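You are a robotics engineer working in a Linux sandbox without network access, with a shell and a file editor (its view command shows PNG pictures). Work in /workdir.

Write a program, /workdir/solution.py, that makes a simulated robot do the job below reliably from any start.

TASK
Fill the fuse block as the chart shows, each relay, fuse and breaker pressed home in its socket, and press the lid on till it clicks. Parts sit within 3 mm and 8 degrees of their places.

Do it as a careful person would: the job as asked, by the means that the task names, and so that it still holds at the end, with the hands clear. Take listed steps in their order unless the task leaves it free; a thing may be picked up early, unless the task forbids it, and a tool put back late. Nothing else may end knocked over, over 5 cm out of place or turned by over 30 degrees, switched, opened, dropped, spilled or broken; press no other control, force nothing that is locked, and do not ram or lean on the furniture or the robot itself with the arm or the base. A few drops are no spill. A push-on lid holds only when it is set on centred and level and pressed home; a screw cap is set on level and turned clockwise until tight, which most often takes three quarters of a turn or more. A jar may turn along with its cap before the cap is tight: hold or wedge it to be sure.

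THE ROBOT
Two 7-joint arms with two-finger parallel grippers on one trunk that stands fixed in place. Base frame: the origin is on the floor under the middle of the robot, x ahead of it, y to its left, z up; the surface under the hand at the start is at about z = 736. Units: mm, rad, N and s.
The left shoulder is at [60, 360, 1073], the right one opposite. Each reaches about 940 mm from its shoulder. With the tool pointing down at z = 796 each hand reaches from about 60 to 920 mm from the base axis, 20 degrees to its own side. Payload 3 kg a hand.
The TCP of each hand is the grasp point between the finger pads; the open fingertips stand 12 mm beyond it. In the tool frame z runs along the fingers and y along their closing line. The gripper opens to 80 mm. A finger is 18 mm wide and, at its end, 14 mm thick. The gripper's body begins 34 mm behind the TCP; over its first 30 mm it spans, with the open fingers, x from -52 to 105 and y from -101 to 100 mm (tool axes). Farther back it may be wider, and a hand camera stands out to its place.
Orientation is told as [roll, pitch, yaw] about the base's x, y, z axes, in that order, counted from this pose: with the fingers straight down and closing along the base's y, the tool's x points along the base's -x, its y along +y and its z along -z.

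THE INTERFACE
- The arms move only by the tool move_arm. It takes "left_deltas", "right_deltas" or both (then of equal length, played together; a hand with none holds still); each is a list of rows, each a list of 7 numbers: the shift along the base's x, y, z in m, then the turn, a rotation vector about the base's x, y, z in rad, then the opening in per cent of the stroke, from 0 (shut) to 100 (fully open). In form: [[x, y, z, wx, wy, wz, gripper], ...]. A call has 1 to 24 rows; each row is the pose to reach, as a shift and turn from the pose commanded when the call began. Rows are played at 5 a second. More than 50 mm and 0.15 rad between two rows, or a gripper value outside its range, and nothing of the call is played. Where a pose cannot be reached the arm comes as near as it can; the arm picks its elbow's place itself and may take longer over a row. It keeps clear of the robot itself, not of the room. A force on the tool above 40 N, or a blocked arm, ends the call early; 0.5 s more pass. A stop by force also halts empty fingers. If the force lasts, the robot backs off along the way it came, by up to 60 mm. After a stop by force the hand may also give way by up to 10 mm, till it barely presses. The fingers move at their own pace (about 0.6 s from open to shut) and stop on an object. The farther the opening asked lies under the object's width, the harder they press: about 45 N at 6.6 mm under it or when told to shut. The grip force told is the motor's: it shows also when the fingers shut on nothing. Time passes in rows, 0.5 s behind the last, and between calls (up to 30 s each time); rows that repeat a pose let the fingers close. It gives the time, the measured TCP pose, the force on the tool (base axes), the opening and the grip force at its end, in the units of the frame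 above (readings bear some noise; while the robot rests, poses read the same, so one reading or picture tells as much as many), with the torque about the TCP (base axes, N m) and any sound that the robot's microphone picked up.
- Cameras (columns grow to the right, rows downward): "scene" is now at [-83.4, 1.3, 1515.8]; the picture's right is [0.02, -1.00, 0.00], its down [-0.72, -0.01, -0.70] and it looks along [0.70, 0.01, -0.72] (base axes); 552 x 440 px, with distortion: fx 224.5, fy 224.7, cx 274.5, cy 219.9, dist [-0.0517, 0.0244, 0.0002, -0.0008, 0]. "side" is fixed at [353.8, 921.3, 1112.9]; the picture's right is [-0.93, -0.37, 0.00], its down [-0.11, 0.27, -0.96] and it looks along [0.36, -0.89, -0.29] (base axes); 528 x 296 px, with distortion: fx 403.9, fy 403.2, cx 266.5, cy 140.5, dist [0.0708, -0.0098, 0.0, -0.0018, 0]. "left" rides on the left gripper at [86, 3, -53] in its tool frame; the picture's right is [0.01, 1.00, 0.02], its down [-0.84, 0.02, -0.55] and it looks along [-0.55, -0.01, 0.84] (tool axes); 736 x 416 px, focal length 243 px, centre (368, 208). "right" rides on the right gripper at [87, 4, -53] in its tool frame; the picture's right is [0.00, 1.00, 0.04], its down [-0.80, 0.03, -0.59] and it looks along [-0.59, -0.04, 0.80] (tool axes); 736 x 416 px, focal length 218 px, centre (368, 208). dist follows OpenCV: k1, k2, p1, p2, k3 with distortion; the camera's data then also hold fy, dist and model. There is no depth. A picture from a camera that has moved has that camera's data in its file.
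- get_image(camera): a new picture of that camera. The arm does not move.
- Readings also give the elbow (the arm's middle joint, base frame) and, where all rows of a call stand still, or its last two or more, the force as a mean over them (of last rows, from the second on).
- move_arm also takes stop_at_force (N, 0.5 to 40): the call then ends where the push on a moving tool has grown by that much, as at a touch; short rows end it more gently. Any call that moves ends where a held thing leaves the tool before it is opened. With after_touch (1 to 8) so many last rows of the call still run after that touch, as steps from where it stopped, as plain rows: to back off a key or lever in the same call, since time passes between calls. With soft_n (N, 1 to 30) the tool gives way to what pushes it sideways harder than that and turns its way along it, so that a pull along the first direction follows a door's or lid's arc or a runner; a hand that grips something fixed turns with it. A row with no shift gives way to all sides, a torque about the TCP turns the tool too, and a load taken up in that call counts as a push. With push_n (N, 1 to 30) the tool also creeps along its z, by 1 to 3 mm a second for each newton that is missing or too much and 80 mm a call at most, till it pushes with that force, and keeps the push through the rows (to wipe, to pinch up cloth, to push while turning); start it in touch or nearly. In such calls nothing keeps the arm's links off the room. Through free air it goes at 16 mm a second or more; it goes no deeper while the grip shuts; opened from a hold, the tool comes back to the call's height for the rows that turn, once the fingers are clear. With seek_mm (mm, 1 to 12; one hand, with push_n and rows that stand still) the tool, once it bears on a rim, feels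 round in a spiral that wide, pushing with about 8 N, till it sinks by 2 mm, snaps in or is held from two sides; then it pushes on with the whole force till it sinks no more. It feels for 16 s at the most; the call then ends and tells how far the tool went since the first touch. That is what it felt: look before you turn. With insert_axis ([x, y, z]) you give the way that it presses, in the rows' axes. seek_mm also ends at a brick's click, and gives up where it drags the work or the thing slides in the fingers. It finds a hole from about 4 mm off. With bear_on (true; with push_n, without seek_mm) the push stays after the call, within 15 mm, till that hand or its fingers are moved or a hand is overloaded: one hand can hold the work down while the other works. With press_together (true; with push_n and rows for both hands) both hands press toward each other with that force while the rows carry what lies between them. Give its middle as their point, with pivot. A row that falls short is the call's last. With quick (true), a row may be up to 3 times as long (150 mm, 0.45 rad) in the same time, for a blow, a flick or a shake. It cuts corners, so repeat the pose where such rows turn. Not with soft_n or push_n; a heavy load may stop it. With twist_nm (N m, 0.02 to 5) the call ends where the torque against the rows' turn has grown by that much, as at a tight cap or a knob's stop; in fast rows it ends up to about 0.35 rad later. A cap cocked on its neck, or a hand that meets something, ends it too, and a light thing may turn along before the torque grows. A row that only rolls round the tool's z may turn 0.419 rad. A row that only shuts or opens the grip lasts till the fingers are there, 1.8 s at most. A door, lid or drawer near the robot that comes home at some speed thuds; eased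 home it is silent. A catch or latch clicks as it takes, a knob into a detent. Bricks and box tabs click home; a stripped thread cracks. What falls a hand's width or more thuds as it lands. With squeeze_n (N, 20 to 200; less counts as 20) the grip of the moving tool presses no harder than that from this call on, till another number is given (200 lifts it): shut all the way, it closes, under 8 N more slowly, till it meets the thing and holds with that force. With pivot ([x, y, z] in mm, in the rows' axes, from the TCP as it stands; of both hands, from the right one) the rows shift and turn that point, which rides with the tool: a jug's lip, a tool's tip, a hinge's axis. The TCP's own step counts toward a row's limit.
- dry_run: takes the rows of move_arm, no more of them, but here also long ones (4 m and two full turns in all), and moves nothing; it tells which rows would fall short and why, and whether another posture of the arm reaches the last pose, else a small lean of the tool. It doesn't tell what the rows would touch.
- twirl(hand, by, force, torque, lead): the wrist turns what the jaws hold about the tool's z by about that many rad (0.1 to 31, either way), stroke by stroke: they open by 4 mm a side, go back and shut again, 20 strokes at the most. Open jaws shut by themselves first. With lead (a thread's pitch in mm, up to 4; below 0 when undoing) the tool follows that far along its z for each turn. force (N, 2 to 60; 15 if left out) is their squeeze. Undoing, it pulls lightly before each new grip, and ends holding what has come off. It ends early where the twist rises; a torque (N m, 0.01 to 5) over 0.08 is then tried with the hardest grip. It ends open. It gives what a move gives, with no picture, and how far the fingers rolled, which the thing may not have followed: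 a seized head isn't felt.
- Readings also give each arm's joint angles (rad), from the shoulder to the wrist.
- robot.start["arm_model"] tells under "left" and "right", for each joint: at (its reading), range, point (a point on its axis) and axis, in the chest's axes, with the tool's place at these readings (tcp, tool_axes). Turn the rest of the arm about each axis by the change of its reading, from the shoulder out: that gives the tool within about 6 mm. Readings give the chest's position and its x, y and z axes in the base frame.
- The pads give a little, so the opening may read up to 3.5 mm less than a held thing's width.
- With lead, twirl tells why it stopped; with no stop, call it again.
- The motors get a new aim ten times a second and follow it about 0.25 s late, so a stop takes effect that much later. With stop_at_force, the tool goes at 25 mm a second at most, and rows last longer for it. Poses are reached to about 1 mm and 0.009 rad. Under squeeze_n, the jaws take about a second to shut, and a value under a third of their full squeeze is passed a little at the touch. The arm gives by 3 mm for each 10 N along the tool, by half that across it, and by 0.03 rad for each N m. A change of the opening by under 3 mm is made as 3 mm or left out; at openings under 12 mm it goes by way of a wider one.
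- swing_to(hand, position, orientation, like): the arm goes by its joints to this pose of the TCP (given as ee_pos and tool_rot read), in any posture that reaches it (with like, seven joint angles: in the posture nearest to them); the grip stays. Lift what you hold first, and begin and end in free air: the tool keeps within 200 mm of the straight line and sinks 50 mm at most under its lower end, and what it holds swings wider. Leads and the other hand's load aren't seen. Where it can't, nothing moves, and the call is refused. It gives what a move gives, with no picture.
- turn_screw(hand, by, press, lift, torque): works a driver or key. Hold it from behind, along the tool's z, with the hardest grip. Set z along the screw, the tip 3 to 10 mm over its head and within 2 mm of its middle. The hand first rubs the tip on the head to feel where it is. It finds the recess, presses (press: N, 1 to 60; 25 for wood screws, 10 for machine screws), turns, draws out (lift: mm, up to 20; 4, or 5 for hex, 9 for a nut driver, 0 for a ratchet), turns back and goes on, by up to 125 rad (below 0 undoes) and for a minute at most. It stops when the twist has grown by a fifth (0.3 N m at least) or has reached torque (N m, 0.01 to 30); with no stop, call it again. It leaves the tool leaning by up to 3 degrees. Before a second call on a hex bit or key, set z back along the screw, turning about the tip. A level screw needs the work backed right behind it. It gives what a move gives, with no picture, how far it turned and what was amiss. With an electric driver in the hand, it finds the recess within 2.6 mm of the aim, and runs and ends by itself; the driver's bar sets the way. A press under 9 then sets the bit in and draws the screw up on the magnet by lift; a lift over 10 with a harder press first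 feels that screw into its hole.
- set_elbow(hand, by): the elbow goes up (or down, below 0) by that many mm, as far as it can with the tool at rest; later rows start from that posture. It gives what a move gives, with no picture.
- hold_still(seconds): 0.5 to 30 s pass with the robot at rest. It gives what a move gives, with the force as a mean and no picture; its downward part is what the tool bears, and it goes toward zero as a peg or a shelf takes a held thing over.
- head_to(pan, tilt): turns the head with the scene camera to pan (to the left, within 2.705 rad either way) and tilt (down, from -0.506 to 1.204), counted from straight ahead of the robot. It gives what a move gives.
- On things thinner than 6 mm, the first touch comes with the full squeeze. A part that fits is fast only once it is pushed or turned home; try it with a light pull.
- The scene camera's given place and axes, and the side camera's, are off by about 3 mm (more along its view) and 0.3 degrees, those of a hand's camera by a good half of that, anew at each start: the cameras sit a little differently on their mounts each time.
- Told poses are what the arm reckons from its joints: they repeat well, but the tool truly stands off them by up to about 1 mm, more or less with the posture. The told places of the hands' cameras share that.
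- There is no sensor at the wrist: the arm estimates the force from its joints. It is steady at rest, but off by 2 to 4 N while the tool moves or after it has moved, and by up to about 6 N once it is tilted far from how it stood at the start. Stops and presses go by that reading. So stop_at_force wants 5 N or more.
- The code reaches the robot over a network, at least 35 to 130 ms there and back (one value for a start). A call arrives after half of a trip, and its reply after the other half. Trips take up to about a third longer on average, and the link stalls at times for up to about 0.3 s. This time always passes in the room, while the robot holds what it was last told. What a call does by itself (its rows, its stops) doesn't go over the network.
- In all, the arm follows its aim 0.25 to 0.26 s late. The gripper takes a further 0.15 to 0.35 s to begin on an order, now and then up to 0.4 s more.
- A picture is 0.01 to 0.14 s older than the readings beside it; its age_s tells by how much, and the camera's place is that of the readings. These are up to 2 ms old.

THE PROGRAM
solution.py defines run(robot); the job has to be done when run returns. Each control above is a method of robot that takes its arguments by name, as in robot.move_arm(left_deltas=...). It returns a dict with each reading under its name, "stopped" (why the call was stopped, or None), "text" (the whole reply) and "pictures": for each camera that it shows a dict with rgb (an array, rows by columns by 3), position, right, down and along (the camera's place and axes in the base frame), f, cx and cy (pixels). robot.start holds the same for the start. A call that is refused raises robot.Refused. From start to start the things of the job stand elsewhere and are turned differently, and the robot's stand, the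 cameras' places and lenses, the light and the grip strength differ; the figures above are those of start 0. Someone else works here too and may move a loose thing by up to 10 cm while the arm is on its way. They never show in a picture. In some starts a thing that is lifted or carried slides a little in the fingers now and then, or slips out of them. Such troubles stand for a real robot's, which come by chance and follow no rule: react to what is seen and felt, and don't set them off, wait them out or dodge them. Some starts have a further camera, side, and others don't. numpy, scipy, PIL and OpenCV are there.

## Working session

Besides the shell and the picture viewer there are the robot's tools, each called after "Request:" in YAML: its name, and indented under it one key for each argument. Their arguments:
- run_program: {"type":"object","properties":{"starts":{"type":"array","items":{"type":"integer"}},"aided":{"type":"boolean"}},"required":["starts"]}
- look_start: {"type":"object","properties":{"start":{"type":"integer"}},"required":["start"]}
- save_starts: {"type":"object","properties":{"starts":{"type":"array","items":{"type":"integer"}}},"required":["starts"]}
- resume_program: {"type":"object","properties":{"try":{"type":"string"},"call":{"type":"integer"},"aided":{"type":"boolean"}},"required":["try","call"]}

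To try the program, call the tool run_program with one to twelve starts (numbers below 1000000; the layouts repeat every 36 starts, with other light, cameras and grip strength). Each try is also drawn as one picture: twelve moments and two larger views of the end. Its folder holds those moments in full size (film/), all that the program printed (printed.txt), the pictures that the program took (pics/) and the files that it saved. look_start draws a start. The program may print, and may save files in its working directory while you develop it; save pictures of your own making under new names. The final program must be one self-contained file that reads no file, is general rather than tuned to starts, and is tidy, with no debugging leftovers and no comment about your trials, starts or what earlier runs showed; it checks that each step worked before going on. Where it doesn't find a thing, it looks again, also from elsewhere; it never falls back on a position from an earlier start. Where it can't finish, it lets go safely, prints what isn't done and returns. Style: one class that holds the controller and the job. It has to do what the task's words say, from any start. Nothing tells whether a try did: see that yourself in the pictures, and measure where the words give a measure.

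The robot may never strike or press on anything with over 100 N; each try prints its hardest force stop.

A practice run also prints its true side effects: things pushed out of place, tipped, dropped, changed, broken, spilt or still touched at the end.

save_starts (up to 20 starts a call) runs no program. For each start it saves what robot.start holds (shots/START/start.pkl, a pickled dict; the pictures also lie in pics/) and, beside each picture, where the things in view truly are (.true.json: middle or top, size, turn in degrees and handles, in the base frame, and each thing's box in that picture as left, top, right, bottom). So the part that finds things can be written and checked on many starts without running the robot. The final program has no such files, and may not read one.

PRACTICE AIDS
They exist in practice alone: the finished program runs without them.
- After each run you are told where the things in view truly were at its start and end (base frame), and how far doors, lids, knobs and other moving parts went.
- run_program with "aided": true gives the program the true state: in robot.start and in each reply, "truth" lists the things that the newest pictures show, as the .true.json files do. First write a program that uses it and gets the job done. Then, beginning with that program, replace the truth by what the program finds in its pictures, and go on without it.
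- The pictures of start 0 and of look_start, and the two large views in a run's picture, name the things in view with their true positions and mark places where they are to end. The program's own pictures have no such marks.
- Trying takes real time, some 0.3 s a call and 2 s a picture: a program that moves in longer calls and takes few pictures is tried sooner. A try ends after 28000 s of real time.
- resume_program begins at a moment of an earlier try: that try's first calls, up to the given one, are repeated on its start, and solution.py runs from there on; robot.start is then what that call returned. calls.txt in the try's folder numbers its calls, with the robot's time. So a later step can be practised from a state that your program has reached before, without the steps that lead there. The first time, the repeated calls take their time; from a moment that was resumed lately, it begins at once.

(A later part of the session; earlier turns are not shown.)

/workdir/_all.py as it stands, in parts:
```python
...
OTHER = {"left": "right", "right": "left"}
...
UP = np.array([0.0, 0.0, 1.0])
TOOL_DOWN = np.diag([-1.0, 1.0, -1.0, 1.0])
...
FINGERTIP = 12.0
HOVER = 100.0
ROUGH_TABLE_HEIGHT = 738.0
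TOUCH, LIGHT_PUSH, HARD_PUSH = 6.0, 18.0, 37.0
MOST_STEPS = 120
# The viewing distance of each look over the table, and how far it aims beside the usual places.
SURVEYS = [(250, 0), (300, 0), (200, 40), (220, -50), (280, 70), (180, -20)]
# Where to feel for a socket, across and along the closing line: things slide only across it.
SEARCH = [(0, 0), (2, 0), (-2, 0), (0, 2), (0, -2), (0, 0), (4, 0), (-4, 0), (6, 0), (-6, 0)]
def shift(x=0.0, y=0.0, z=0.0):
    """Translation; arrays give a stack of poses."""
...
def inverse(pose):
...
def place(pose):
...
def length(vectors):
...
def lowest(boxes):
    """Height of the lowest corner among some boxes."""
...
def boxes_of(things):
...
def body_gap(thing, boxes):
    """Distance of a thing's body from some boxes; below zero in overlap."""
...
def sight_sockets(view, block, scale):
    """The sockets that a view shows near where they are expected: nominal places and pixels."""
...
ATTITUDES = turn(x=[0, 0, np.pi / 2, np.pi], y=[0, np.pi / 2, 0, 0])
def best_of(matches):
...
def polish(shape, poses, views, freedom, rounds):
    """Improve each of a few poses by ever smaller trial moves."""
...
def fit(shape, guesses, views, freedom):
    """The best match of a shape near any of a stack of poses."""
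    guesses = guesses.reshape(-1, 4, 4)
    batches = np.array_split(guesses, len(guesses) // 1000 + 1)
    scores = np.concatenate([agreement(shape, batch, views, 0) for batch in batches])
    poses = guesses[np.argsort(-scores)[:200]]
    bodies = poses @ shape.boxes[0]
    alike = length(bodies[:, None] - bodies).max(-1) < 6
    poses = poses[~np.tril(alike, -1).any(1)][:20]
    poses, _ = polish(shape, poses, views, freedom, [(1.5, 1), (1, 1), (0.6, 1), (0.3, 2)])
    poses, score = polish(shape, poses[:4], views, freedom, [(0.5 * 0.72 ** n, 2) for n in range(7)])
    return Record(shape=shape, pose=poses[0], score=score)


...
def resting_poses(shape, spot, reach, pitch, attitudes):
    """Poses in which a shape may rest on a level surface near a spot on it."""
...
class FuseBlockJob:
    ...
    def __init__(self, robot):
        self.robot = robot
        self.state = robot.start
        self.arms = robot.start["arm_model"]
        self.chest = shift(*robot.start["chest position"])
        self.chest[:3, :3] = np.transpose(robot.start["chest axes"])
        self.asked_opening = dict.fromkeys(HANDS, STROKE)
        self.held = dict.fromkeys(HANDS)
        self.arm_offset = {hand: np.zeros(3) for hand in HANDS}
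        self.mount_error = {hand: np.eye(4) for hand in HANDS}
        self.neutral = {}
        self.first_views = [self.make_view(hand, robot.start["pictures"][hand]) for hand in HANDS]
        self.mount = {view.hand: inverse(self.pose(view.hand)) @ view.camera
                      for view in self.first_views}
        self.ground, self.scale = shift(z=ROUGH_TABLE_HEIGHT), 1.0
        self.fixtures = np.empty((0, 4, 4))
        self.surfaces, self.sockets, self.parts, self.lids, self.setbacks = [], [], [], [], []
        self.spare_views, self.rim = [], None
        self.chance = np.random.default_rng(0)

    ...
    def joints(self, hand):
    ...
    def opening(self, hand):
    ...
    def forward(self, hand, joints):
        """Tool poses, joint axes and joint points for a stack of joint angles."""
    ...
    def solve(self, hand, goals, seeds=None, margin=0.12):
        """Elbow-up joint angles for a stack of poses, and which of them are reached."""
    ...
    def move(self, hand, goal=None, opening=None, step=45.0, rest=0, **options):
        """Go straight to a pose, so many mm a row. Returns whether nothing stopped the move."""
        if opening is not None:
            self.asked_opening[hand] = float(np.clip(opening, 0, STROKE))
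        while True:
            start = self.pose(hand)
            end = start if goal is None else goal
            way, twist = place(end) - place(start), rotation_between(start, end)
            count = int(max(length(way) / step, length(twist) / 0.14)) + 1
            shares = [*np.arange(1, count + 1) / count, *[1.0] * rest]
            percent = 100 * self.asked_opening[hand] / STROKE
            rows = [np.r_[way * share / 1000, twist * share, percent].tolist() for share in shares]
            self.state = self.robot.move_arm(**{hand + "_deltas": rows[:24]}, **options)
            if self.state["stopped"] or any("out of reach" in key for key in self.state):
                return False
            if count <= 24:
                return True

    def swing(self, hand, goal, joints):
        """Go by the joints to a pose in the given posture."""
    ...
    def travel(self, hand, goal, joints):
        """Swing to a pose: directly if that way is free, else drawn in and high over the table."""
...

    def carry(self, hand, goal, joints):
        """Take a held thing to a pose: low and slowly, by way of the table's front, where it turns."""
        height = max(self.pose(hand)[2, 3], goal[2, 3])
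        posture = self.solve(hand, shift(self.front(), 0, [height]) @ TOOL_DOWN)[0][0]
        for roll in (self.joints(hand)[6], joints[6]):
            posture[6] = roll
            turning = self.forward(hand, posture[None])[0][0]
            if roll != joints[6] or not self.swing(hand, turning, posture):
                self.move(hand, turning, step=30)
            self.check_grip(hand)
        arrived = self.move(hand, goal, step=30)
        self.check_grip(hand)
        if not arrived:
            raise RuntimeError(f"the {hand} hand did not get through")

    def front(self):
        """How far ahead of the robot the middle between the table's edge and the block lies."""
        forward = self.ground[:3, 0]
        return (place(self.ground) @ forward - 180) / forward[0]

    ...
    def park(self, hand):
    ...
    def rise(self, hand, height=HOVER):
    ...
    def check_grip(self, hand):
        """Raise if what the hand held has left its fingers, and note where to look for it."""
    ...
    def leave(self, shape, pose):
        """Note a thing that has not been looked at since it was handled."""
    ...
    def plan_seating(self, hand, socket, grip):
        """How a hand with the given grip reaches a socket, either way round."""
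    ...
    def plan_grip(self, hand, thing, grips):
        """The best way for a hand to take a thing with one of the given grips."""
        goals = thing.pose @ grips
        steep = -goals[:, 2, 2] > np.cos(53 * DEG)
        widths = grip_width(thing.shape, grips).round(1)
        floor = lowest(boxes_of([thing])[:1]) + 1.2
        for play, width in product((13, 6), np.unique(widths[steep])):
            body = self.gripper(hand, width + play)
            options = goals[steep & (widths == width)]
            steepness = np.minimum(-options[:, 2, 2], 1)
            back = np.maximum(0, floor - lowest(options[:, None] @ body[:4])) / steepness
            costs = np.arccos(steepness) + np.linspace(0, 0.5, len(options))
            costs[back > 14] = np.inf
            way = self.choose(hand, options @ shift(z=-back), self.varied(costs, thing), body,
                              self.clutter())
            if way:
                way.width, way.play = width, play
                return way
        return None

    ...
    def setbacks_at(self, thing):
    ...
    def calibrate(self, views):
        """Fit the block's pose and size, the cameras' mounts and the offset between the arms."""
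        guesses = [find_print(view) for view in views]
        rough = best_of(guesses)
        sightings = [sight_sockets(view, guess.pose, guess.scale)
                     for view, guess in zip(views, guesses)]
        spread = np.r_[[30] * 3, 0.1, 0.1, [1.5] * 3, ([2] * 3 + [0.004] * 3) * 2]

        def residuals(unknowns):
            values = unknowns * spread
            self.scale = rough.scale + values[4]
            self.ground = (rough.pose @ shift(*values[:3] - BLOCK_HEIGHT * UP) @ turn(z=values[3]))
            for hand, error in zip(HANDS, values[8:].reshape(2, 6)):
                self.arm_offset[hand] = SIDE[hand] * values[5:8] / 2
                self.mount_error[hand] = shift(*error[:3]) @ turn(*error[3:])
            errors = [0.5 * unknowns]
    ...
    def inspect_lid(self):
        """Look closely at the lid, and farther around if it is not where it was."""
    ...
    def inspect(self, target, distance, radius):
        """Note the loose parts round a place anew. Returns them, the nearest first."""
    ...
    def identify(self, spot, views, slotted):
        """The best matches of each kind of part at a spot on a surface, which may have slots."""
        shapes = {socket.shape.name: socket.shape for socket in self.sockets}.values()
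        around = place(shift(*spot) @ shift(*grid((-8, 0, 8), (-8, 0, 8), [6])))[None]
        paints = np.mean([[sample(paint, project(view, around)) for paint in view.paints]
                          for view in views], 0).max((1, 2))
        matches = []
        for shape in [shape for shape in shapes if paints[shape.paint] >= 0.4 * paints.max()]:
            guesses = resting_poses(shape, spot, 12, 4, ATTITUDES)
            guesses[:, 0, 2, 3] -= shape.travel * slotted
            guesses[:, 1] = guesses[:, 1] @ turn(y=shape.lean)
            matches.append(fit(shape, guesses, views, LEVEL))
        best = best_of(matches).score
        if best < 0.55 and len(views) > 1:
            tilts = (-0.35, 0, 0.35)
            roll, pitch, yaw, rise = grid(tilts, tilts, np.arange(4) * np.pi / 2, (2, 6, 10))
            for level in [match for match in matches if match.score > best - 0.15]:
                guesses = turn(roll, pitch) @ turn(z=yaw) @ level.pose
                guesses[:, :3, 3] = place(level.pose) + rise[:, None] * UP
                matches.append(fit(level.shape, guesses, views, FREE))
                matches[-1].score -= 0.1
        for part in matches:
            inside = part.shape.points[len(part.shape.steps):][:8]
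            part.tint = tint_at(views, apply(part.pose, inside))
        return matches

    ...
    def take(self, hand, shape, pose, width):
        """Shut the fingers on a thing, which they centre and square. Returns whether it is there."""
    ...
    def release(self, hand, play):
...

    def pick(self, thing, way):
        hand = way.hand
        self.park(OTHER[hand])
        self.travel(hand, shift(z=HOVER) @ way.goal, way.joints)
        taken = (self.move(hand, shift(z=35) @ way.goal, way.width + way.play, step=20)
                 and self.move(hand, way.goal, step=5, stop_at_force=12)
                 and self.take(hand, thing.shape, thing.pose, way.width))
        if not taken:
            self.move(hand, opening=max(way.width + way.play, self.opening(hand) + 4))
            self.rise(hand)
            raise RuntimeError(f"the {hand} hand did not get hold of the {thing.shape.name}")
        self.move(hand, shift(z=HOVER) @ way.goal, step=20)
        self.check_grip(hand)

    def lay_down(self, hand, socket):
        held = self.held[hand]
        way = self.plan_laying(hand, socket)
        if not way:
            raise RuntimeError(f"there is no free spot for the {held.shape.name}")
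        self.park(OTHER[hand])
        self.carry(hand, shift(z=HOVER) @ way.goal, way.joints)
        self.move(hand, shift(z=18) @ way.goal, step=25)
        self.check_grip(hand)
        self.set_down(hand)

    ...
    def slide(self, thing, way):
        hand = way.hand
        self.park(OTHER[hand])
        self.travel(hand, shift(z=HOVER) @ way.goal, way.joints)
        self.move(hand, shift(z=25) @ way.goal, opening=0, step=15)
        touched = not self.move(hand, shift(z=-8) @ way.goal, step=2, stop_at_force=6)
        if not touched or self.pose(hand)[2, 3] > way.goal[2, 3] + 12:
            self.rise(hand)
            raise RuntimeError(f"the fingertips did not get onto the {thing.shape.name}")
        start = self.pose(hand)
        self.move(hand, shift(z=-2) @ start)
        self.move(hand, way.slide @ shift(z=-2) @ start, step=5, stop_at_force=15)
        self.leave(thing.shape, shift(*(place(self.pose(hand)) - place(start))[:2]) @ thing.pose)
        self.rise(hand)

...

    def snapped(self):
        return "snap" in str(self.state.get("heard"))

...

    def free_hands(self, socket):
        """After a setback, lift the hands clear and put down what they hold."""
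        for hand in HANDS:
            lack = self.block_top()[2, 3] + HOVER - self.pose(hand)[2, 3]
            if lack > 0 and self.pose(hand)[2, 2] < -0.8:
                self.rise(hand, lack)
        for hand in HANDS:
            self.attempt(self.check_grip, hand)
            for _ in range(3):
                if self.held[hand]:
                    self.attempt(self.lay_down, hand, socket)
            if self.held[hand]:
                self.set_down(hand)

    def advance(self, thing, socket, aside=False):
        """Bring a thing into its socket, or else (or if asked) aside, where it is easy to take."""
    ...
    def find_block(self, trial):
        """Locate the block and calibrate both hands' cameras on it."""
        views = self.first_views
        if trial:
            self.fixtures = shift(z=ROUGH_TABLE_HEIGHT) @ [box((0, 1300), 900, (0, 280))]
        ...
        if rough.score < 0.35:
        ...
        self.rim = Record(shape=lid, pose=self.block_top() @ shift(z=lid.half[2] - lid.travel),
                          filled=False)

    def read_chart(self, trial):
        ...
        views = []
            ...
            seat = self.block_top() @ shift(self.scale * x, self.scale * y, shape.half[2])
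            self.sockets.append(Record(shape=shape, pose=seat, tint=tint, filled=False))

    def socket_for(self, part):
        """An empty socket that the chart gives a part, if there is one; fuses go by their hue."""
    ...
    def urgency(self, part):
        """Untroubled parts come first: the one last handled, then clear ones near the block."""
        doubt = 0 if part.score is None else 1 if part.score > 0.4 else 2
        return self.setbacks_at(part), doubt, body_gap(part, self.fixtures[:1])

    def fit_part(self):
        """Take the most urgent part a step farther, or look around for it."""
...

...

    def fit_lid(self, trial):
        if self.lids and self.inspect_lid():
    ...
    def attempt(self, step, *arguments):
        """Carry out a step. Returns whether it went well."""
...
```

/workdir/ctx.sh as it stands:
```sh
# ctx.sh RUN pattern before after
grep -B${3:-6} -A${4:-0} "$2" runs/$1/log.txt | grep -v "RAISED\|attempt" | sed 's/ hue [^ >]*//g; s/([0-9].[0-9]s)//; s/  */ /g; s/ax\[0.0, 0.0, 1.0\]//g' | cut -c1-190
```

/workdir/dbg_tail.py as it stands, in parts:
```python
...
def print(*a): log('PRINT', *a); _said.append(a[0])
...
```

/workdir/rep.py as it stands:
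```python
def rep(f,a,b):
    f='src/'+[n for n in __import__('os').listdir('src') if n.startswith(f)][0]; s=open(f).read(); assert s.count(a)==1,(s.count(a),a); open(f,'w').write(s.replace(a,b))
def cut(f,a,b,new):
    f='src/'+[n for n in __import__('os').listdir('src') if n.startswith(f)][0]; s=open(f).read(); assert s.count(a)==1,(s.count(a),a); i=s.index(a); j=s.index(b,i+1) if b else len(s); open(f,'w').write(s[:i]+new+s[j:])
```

View /workdir/v/a.png

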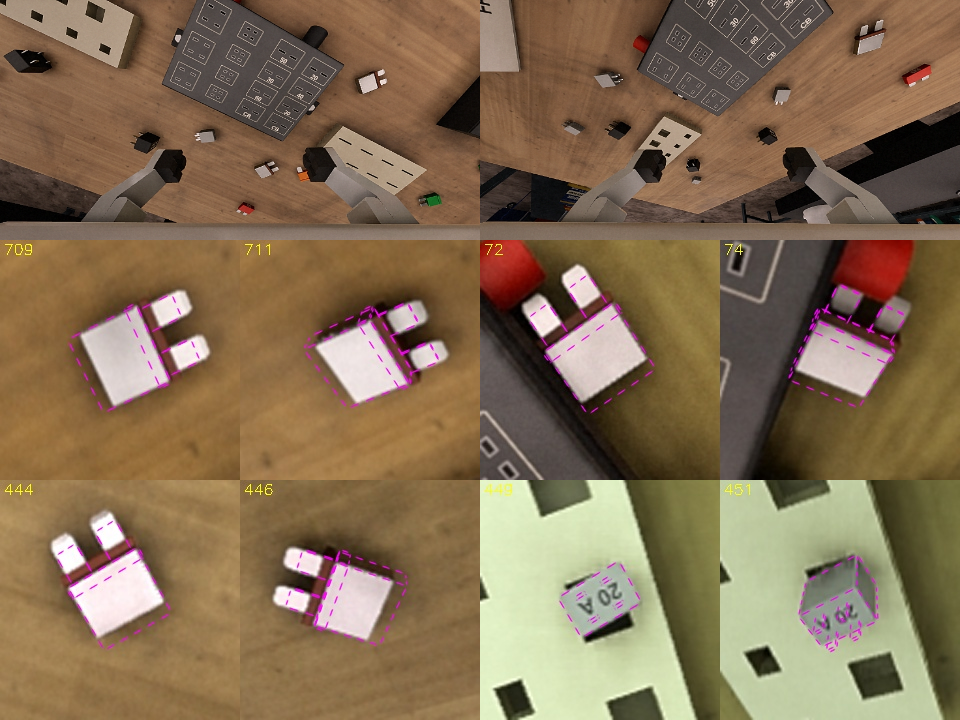

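```bash
cd /workdir && cat > solution.py <<'E'
import numpy as np
def run(robot):
    def p(i,r):
        print(i,r['left_ee_pos'],r['left_wrist_force'],r['left_wrist_torque'],r['left_opening'],r.get('heard') or '',str(r['stopped'] or '')[-70:-35]); return r
    def mv(rows,g=0,**k): return robot.move_arm(left_deltas=[[*np.divide(x[:3],1000).tolist(),*(list(x[3:]) or [0,0,0]),g] for x in rows],**k)
    def tr(): print([(t['centre'],t.get('tilt')) for t in robot.get_image(camera='left')['truth'] if 'green' in t['name'] and t['centre'][1]<0])
    robot.swing_to(hand='right',position=[380,-430,980],orientation=[0,0,0])
    r=robot.swing_to(hand='left',position=[703.5,-71.8,830],orientation=[0,0,-1.335])
    d=np.array([703.3,-71.8,777.8])-r['left_ee_pos']; mv([d*i/10 for i in range(1,11)],26); r=p('grip',mv([(0,0,0)])); tr()
    for i in range(4):
        f=r['left_wrist_force']; r=p(i,mv([(f[0]*.15,f[1]*.15,2),(f[0]*.15,f[1]*.15,3)]+[(f[0]*.15,f[1]*.15,3)]*2))
    r=p('hold',robot.hold_still(seconds=5))
    for name,ax in (('rock y',(.97,.23,0)),('rock x',(-.23,.97,0)),('twist',(0,0,1))):
        for k in range(2):
            r=p(name,mv([(0,0,0,*np.multiply(ax,a).tolist()) for a in [.04,.08,.04,0,-.04,-.08,-.04,0]*2+[0,0]]))
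        tr()
E
```

```text
(no output)
```

Request:
run_program:
  starts: [25]
  aided: true

```text
start 25: the program ran to its end; ended at 46 s after 19 calls; force stops 0; side effects: pdc green is still touched; picture: runs/024_start25/film.png
truly, at the start (base frame, mm): large relay middle [748.0, 608.0, 753.0], turned -21.0 degrees; large relay middle [747.0, 459.0, 753.0], turned -8.0 degrees; large relay middle [487.0, 284.0, 753.0], turned -102.0 degrees; small relay middle [673.0, 560.0, 746.0], turned 101.0 degrees; small relay middle [537.0, 533.0, 765.0], turned -74.0 degrees; small relay middle [820.0, 262.0, 746.0], turned 141.0 degrees; small relay middle [739.0, 149.0, 746.0], turned -154.0 degrees; red fuse middle [543.0, 14.0, 742.0], turned -121.0 degrees; green fuse middle [460.0, 366.0, 742.0], turned -41.0 degrees; blue fuse middle [568.0, -45.0, 742.0], turned -104.0 degrees; yellow fuse middle [795.0, 150.0, 742.0], turned 177.0 degrees; orange fuse middle [777.0, 208.0, 742.0], turned -165.0 degrees; green fuse middle [704.0, -72.0, 762.0], turned 103.0 degrees; circuit breaker middle [441.0, 205.0, 744.0], turned -131.0 degrees; fuse block lid middle [835.0, 7.0, 768.0], turned -68.0 degrees
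truly, at the end (base frame, mm): large relay middle [748.0, 608.0, 753.0], turned -21.0 degrees; large relay middle [747.0, 459.0, 753.0], turned -8.0 degrees; large relay middle [487.0, 284.0, 753.0], turned -102.0 degrees; small relay middle [673.0, 560.0, 746.0], turned 101.0 degrees; small relay middle [537.0, 533.0, 765.0], turned -74.0 degrees; small relay middle [820.0, 262.0, 746.0], turned 141.0 degrees; small relay middle [739.0, 149.0, 746.0], turned -154.0 degrees; red fuse middle [543.0, 14.0, 742.0], turned -121.0 degrees; green fuse middle [460.0, 366.0, 742.0], turned -41.0 degrees; blue fuse middle [568.0, -45.0, 742.0], turned -104.0 degrees; yellow fuse middle [795.0, 150.0, 742.0], turned 177.0 degrees; orange fuse middle [777.0, 208.0, 742.0], turned -165.0 degrees; green fuse middle [704.0, -72.0, 770.0], turned 103.0 degrees; circuit breaker middle [441.0, 205.0, 744.0], turned -131.0 degrees; fuse block lid middle [835.0, 7.0, 768.0], turned -68.0 degrees; chart middle [1007.0, 234.0, 869.0], turned -82.0 degrees
grip [703.8, -70.9, 778.0] [1.9, 1.1, 1.6] [-0.25, -0.39, -0.02] 8.5  
[([704.0, -72.0, 762.0], 0)]
0 [703.8, -70.9, 778.1] [2.3, -0.5, -3.5] [-0.26, -0.42, -0.01] 8.5  
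1 [703.8, -70.9, 778.3] [3.6, -0.4, -8.0] [-0.22, -0.41, -0.01] 8.5  
2 [703.6, -70.9, 778.3] [5.3, -1.4, -11.1] [-0.25, -0.42, 0.0] 8.5  
3 [703.6, -70.8, 778.7] [5.4, -2.7, -15.5] [-0.27, -0.39, 0.0] 8.5  
hold [703.5, -70.6, 780.4] [3.4, -0.8, -12.3] [-0.23, -0.37, -0.03] 8.5  
rock y [704.7, -72.9, 784.6] [-1.8, -1.6, -17.0] [-0.19, -0.12, -0.09] 8.3  
rock y [704.4, -73.6, 786.9] [-2.4, -3.3, -12.2] [-0.28, -0.17, -0.12] 8.3  
[([704.0, -73.0, 768.0], 7)]
rock x [705.3, -72.8, 788.6] [-2.6, -0.2, -7.2] [-0.29, -0.21, -0.15] 8.3  
rock x [704.6, -72.2, 788.8] [-3.0, -0.2, -5.4] [0.02, -0.13, -0.13] 8.2  
[([704.0, -72.0, 769.0], 5)]
twist [704.4, -72.5, 789.2] [-3.6, 0.6, -3.9] [-0.1, -0.01, -0.06] 8.2  
twist [704.6, -72.4, 789.7] [-3.6, 1.4, -4.8] [-0.24, -0.12, -0.17] 8.2  
[([704.0, -72.0, 770.0], 5)]
```

```bash
cd /workdir && cat > e3.py <<'E'
from rep import *
cut('00','TOUCH, LIGHT','MOST_STEPS','''TOUCH, LIGHT_PUSH, HARD_PUSH, STEADY_PULL = 6.0, 18.0, 37.0, 28.0
''')
cut('00','# Where to feel',None,'''# Where to feel for a socket, in steps across and along the closing line.
SEARCH = [(0, 0), (1, 0), (-1, 0), (0, 1), (0, -1)]
''')
rep('25','''        self.spare_views, self.rim = [], None
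''','''        self.spare_views, self.rim, self.snapped = [], None, False
''')
rep('30','''            if self.state["stopped"] or any(''','''            self.snapped |= "snap" in str(self.state.get("heard"))
            if self.state["stopped"] or any(''')
cut('30','    def carry(','    def front','''    def carry(self, hand, goal, joints):
        """Take a held thing to a pose, low and slowly. It is turned round in front of the block."""
        height = max(self.pose(hand)[2, 3], goal[2, 3])
        postures = self.solve(hand, shift(self.front(), 0, [height] * 2) @ TOOL_DOWN)[0]
        postures[:, 6] = self.joints(hand)[6], joints[6]
        before, after = self.forward(hand, postures)[0]
        for pose in (before, after, goal):
            arrived = (pose is after and self.swing(hand, after, postures[1])
                       or self.move(hand, pose, step=30))
            self.check_grip(hand)
            if self.state["stopped"] or pose is goal and not arrived:
                raise RuntimeError(f"the {hand} hand did not get through")

''')
rep('20','''    poses, score = polish(shape, poses[:4], views, freedom, [(0.5 * 0.72 ** n, 2) for n in range(7)])
''','''    lengthwise = shift(*np.outer(poses[0, :2, 2], (4, -4))) @ poses[0]
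    poses, score = polish(shape, np.concatenate([poses[:4], lengthwise]), views, freedom,
                          [(0.5 * 0.72 ** n, 2) for n in range(7)])
''')
rep('50','''        rough = best_of(guesses)
        sightings = [sight_sockets(view, guess.pose, guess.scale)
                     for view, guess in zip(views, guesses)]
''','''        sightings = [sight_sockets(view, guess.pose, guess.scale)
                     for view, guess in zip(views, guesses)]
        rough = guesses[np.argmax([len(places) for places, _ in sightings])]
''')
rep('50','''resting_poses(shape, spot, 12, 4, ATTITUDES)''','''resting_poses(shape, spot, 12, 4, ATTITUDES[:3] if slotted else ATTITUDES)''')
rep('40','''        floor = lowest(boxes_of([thing])[:1]) + 1.2''','''        floor = max(lowest(boxes_of([thing])[:1]), self.ground[2, 3]) + 1.3''')
cut('60','    def pick(','    def lay_down','''    def pick(self, thing, way):
        hand = way.hand
        self.park(OTHER[hand])
        self.travel(hand, shift(z=HOVER) @ way.goal, way.joints)
        if self.move(hand, shift(z=50) @ way.goal, way.width + way.play, step=15):
            self.move(hand, way.goal, step=4, stop_at_force=12)
        taken = (length(place(self.pose(hand)) - place(way.goal)) < 3
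                 and self.take(hand, thing.shape, thing.pose, way.width))
        if taken and not self.move(hand, shift(z=20) @ way.goal, step=5, stop_at_force=15):
            self.check_grip(hand)
            taken = self.strain(hand, STEADY_PULL, 50,
                                lambda: self.pose(hand)[2, 3] > way.goal[2, 3] + 22)
        if not taken:
            self.release(hand, max(way.width + way.play - self.opening(hand), 4))
            self.rise(hand)
            raise RuntimeError(f"the {hand} hand did not get hold of the {thing.shape.name}")
        self.move(hand, shift(z=HOVER) @ way.goal, step=20)
        self.check_grip(hand)

''')
rep('60','''        self.move(hand, shift(z=18) @ way.goal, step=25)''','''        self.move(hand, shift(z=60) @ way.goal, step=25)''')
rep('60','''shift(z=25) @ way.goal, opening=0''','''shift(z=40) @ way.goal, opening=0''')
cut('60','    def snapped(','    def free_hands','''    def strain(self, hand, force, steps, done):
        """Pull up, or below zero push down, with a steady force, yielding to forces from the side.

        Returns whether the aim was reached within so many steps. The load is taken off again.
        """
        aim, felt = place(self.pose(hand)), np.zeros(3)
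        for _ in range(steps):
            step = np.clip(0.17 * (felt + force * UP), -6, 6) + 0.2 * self.chance.normal(size=3)
            if not self.move(hand, shift(*step) @ self.pose(hand), step=3, rest=2):
                return done()
            aim, felt = aim + step, np.array(self.state[hand + "_wrist_force"])
            if done():
                break
        self.move(hand, shift(*place(self.pose(hand)) - aim) @ self.pose(hand), step=5)
        return done()

    def bear_down(self, hand):
        """Press until something snaps. Returns whether it has."""
        return self.snapped or self.strain(hand, -HARD_PUSH, 14, lambda: self.snapped)

    def tamp(self, hand, socket, goal):
        """Press on the top of a thing that sticks in its socket, with the fingers shut."""
        top = (socket.pose @ socket.shape.handle)[2, 2:].sum() + socket.shape.travel
        self.move(hand, shift(z=top + FINGERTIP + 6 - goal[2, 3]) @ goal, step=10)
        self.move(hand, opening=0)
        return self.bear_down(hand)

    def enter(self, hand, socket, goal):
        """Feel for the place where a held thing yields to a light push or sinks below the rim."""
        rim = socket.shape.travel
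        for offset in np.multiply(SEARCH, 1.6 + 0.7 * (socket.tries % 3)):
            above = shift(*goal[:2, :2] @ offset, rim + 6) @ goal
            self.move(hand, shift(z=6) @ above, step=5, stop_at_force=10)
            self.move(hand, above, stop_at_force=10)
            heights = []
            for force in (TOUCH, LIGHT_PUSH):
                self.check_grip(hand)
                self.move(hand, shift(z=-30) @ self.pose(hand), step=2, stop_at_force=force)
                if self.snapped:
                    return True
                heights.append(self.pose(hand)[2, 3] - goal[2, 3])
            self.check_grip(hand)
            if heights[1] < max(heights[0] - 2.5, rim - 3.5):
                return True
            self.rise(hand, 25)
        return False

    def press_home(self, hand, socket):
        """Set a held thing into its socket and press it until it snaps in."""
        name = socket.shape.name
        way = self.plan_seating(hand, socket, inverse(self.held[hand].pose))
        if not way:
            raise RuntimeError(f"the {name} sits badly in the {hand} hand")
        self.carry(hand, shift(z=65) @ way.goal, way.joints)
        self.snapped = False
        entered = self.enter(hand, socket, way.goal)
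        socket.tries += 1
        if not entered:
            raise RuntimeError(f"the {name} does not go in")
        self.bear_down(hand)
        self.release(hand, 6)
        socket.filled = self.snapped or self.tamp(hand, socket, way.goal)
        self.rise(hand)
        if not socket.filled:
            self.leave(socket.shape, socket.pose)
            raise RuntimeError(f"the {name} did not snap in")

''')
rep('70','''                          filled=False)''','''                          filled=False, tries=0)''')
rep('70','''tint=tint, filled=False))''','''tint=tint, filled=False, tries=0))''')
cut('70','    def fit_part','    def fit_lid','''    def worth_a_look(self, part, patience):
        """Whether to go to a part: once only, if it seems to belong nowhere."""
        wanted = part.score is None or self.socket_for(part)
        return self.setbacks_at(part) < (patience if wanted else 1)

    def fit_part(self, expected):
        """Look at a part and take it a step farther, or look around for it if it is gone."""
        spot, troubles = place(expected.pose), self.setbacks_at(expected)
        to_lid = body_gap(expected, boxes_of(self.lids))
        if troubles and to_lid < 200 and self.inspect_lid() and troubles % 2 == 0 and to_lid < 110:
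            self.advance(self.lids[0], self.rim, aside=True)
        found = self.inspect(spot, 155 + 15 * (troubles % 3), 50)
        sure = [part for part in found
                if part.score > 0.48 - 0.04 * troubles and self.socket_for(part)]
        if any(part.shape is expected.shape for part in sure):
            self.advance(sure[0], self.socket_for(sure[0]))
            return
        self.setbacks.append(spot)
        if expected.score is None or expected.score > 0.48:
            self.inspect(spot, 260, 170)

    def fill_sockets(self):
        """Fit part after part; look everything over again when only troublesome ones are left."""
        surveys = 0
        for _ in range(MOST_STEPS):
            if all(socket.filled for socket in self.sockets):
                return
            parts = [part for part in self.parts if self.worth_a_look(part, 3 * surveys)]
            if parts:
                self.attempt(self.fit_part, min(parts, key=self.urgency))
            elif surveys < len(SURVEYS):
                self.attempt(self.survey, *SURVEYS[surveys])
                surveys += 1
        raise RuntimeError("not every part could be found and fitted")

''')
rep('70','''1 if part.score > 0.4 else 2
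        return self.setbacks_at(part), doubt,''','''1 if part.score > 0.45 else 2
        return self.setbacks_at(part) + (doubt == 2), doubt,''')
E
python e3.py; for r in 33 8; do grep -h "advance <\|slide <\|RAISED.*reached\|pick <" runs/023_start$r/log.txt | grep -B2 -A3 "reached" | sed 's/ hue [^ >]*//g; s/  */ /g; s/ax\[0.0, 0.0, 1.0\]//g' | cut -c1-170; done
```

```text
 1227 #674 pick <large relay [510. -1.1 763.8] ax[-1.0, -0.0, 0.0] score=0.67> <right [518.1 -1.1 764.4] z[-0.17, -0.0, -0.98] purpose=pass width=27.90 play=13>
 1288 #709 advance <fuse [ 858.7 -145.7 753.6] ax[1.0, 0.03, 0.05] score=0.75> <fuse [ 700.6 -115.2 803.2] >
 1288 #709 advance RAISED the fuse cannot be reached
 1301 #718 advance <fuse [ 858.6 -145.4 753.6] ax[1.0, 0.03, 0.05] score=0.80> <fuse [ 700.6 -115.2 803.2] >
 1301 #718 advance RAISED the fuse cannot be reached
 1314 #724 advance <breaker [460.1 175.9 755.1] ax[0.98, -0.2, -0.02] score=0.78> <breaker [ 669.2 -115.3 805.6] >
 1314 #724 pick <breaker [460.1 175.9 755.1] ax[0.98, -0.2, -0.02] score=0.78> <left [450. 177.9 764.5] z[0.15, -0.03, -0.99] purpose=pass width=28.50 play=13>
 1331 #736 advance <fuse [ 484.1 -175.5 753.6] ax[-0.87, 0.49, 0.05] score=0.87> <fuse [ 763.3 -115.1 803.2] >
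 596 #313 pick <large relay [510.4 25.5 746.3] ax[-1.0, -0.01, 0.0] score=0.70> <right [518.2 25.6 747.5] z[-0.17, -0.0, -0.98] purpose=pass width=26.90 play=13>
 661 #349 advance <breaker [891. 89.7 738. ] ax[0.31, 0.95, -0.02] score=0.67> <breaker [674.2 -36. 786.7] >
 661 #349 advance RAISED the breaker cannot be reached
 675 #355 advance <fuse [ 518.7 -111.2 736.5] ax[0.45, 0.89, 0.05] score=0.85> <fuse [714.9 2.1 784.3] >
 675 #355 pick <fuse [ 518.7 -111.2 736.5] ax[0.45, 0.89, 0.05] score=0.85> <right [ 514.9 -118.8 747.3] z[0.1, 0.2, -0.97] purpose=pass width=28.30 play=13>
 727 #385 advance <small relay [838.8 224.6 740. ] ax[1.0, -0.01, 0.0] score=0.76> <small relay [757.1 45.8 785.9] >
--
 1144 #615 pick <large relay [605.3 117.3 746.3] ax[0.65, 0.76, 0.0] score=0.69> <right [600.2 111.5 747.5] z[0.11, 0.13, -0.98] purpose=pass width=26.90 play=13>
 1212 #650 advance <breaker [892.4 94. 738. ] ax[0.3, 0.95, -0.02] score=0.54> <breaker [674.2 -36. 786.7] >
 1212 #650 advance RAISED the breaker cannot be reached
 1222 #655 advance <small relay [800.8 160.6 740. ] ax[0.57, -0.82, 0.0] score=0.73> <small relay [698.5 60.5 785.9] >
 1222 #655 slide <small relay [800.8 160.6 740. ] ax[0.57, -0.82, 0.0] score=0.73> <left [801.3 161. 759.1] z[0.01, 0.01, -1.0] slide[17.4 17.9 0. ] purpose=slide>
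 1238 #665 advance <small relay [816.7 177.4 740. ] ax[0.57, -0.82, 0.0] score=0.81> <small relay [698.5 60.5 785.9] >
```

```bash
cd /workdir && ls && wc -l src/*.py && cat build.py
```

```text
_all.py
blk.npy
build.py
cal1.py
cal2.py
cl.py
ctx.sh
data
dbg_tail.py
dev.py
ds.py
e1.py
e2.py
e3.py
exp
gd.py
mont.py
old
pics
pu.py
rep.py
runs
sb.sh
sc.py
shots
show.py
sim.py
simall.sh
sl.py
smoke.py
solution.py
src
start0
t1.py
t10.py
t11.py
t12.py
t13.py
t14.py
t15.py
t16.py
t17.py
t18.py
t19.py
t2.py
t3.py
t4.py
t5.py
t6.py
t7.py
t8.py
t9.py
top.py
tr.py
ut.py
v
   31 src/00_head.py
  119 src/10_geom.py
  114 src/12_things.py
  234 src/20_vision.py
   24 src/25_class.py
  167 src/30_motion.py
  201 src/40_plan.py
  216 src/50_look.py
  213 src/60_act.py
  146 src/70_job.py
 1465 total
# build.py [final] | [dev] | resume RUN CALL 'code'
import sys,glob,base64,zlib
s=''.join(open(f).read() for f in sorted(glob.glob('src/*.py')))
m=sys.argv[1]
if m!='final':
    s+=open('dbg_tail.py').read()
    if m=='resume':
        d=glob.glob(f'runs/{sys.argv[2]}*')[0]; f=glob.glob(f'{d}/**/s{int(sys.argv[3]):04d}.pkl',recursive=True)[0]
        s+=f"RESUME={base64.b64encode(zlib.compress(open(f,'rb').read()))!r}\nTHEN={sys.argv[4]!r}\n"
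    else: s+="RESUME=None\n"
compile(s,'s','exec'); open('solution.py','w').write(s); print(len(s.splitlines()),'lines')
```

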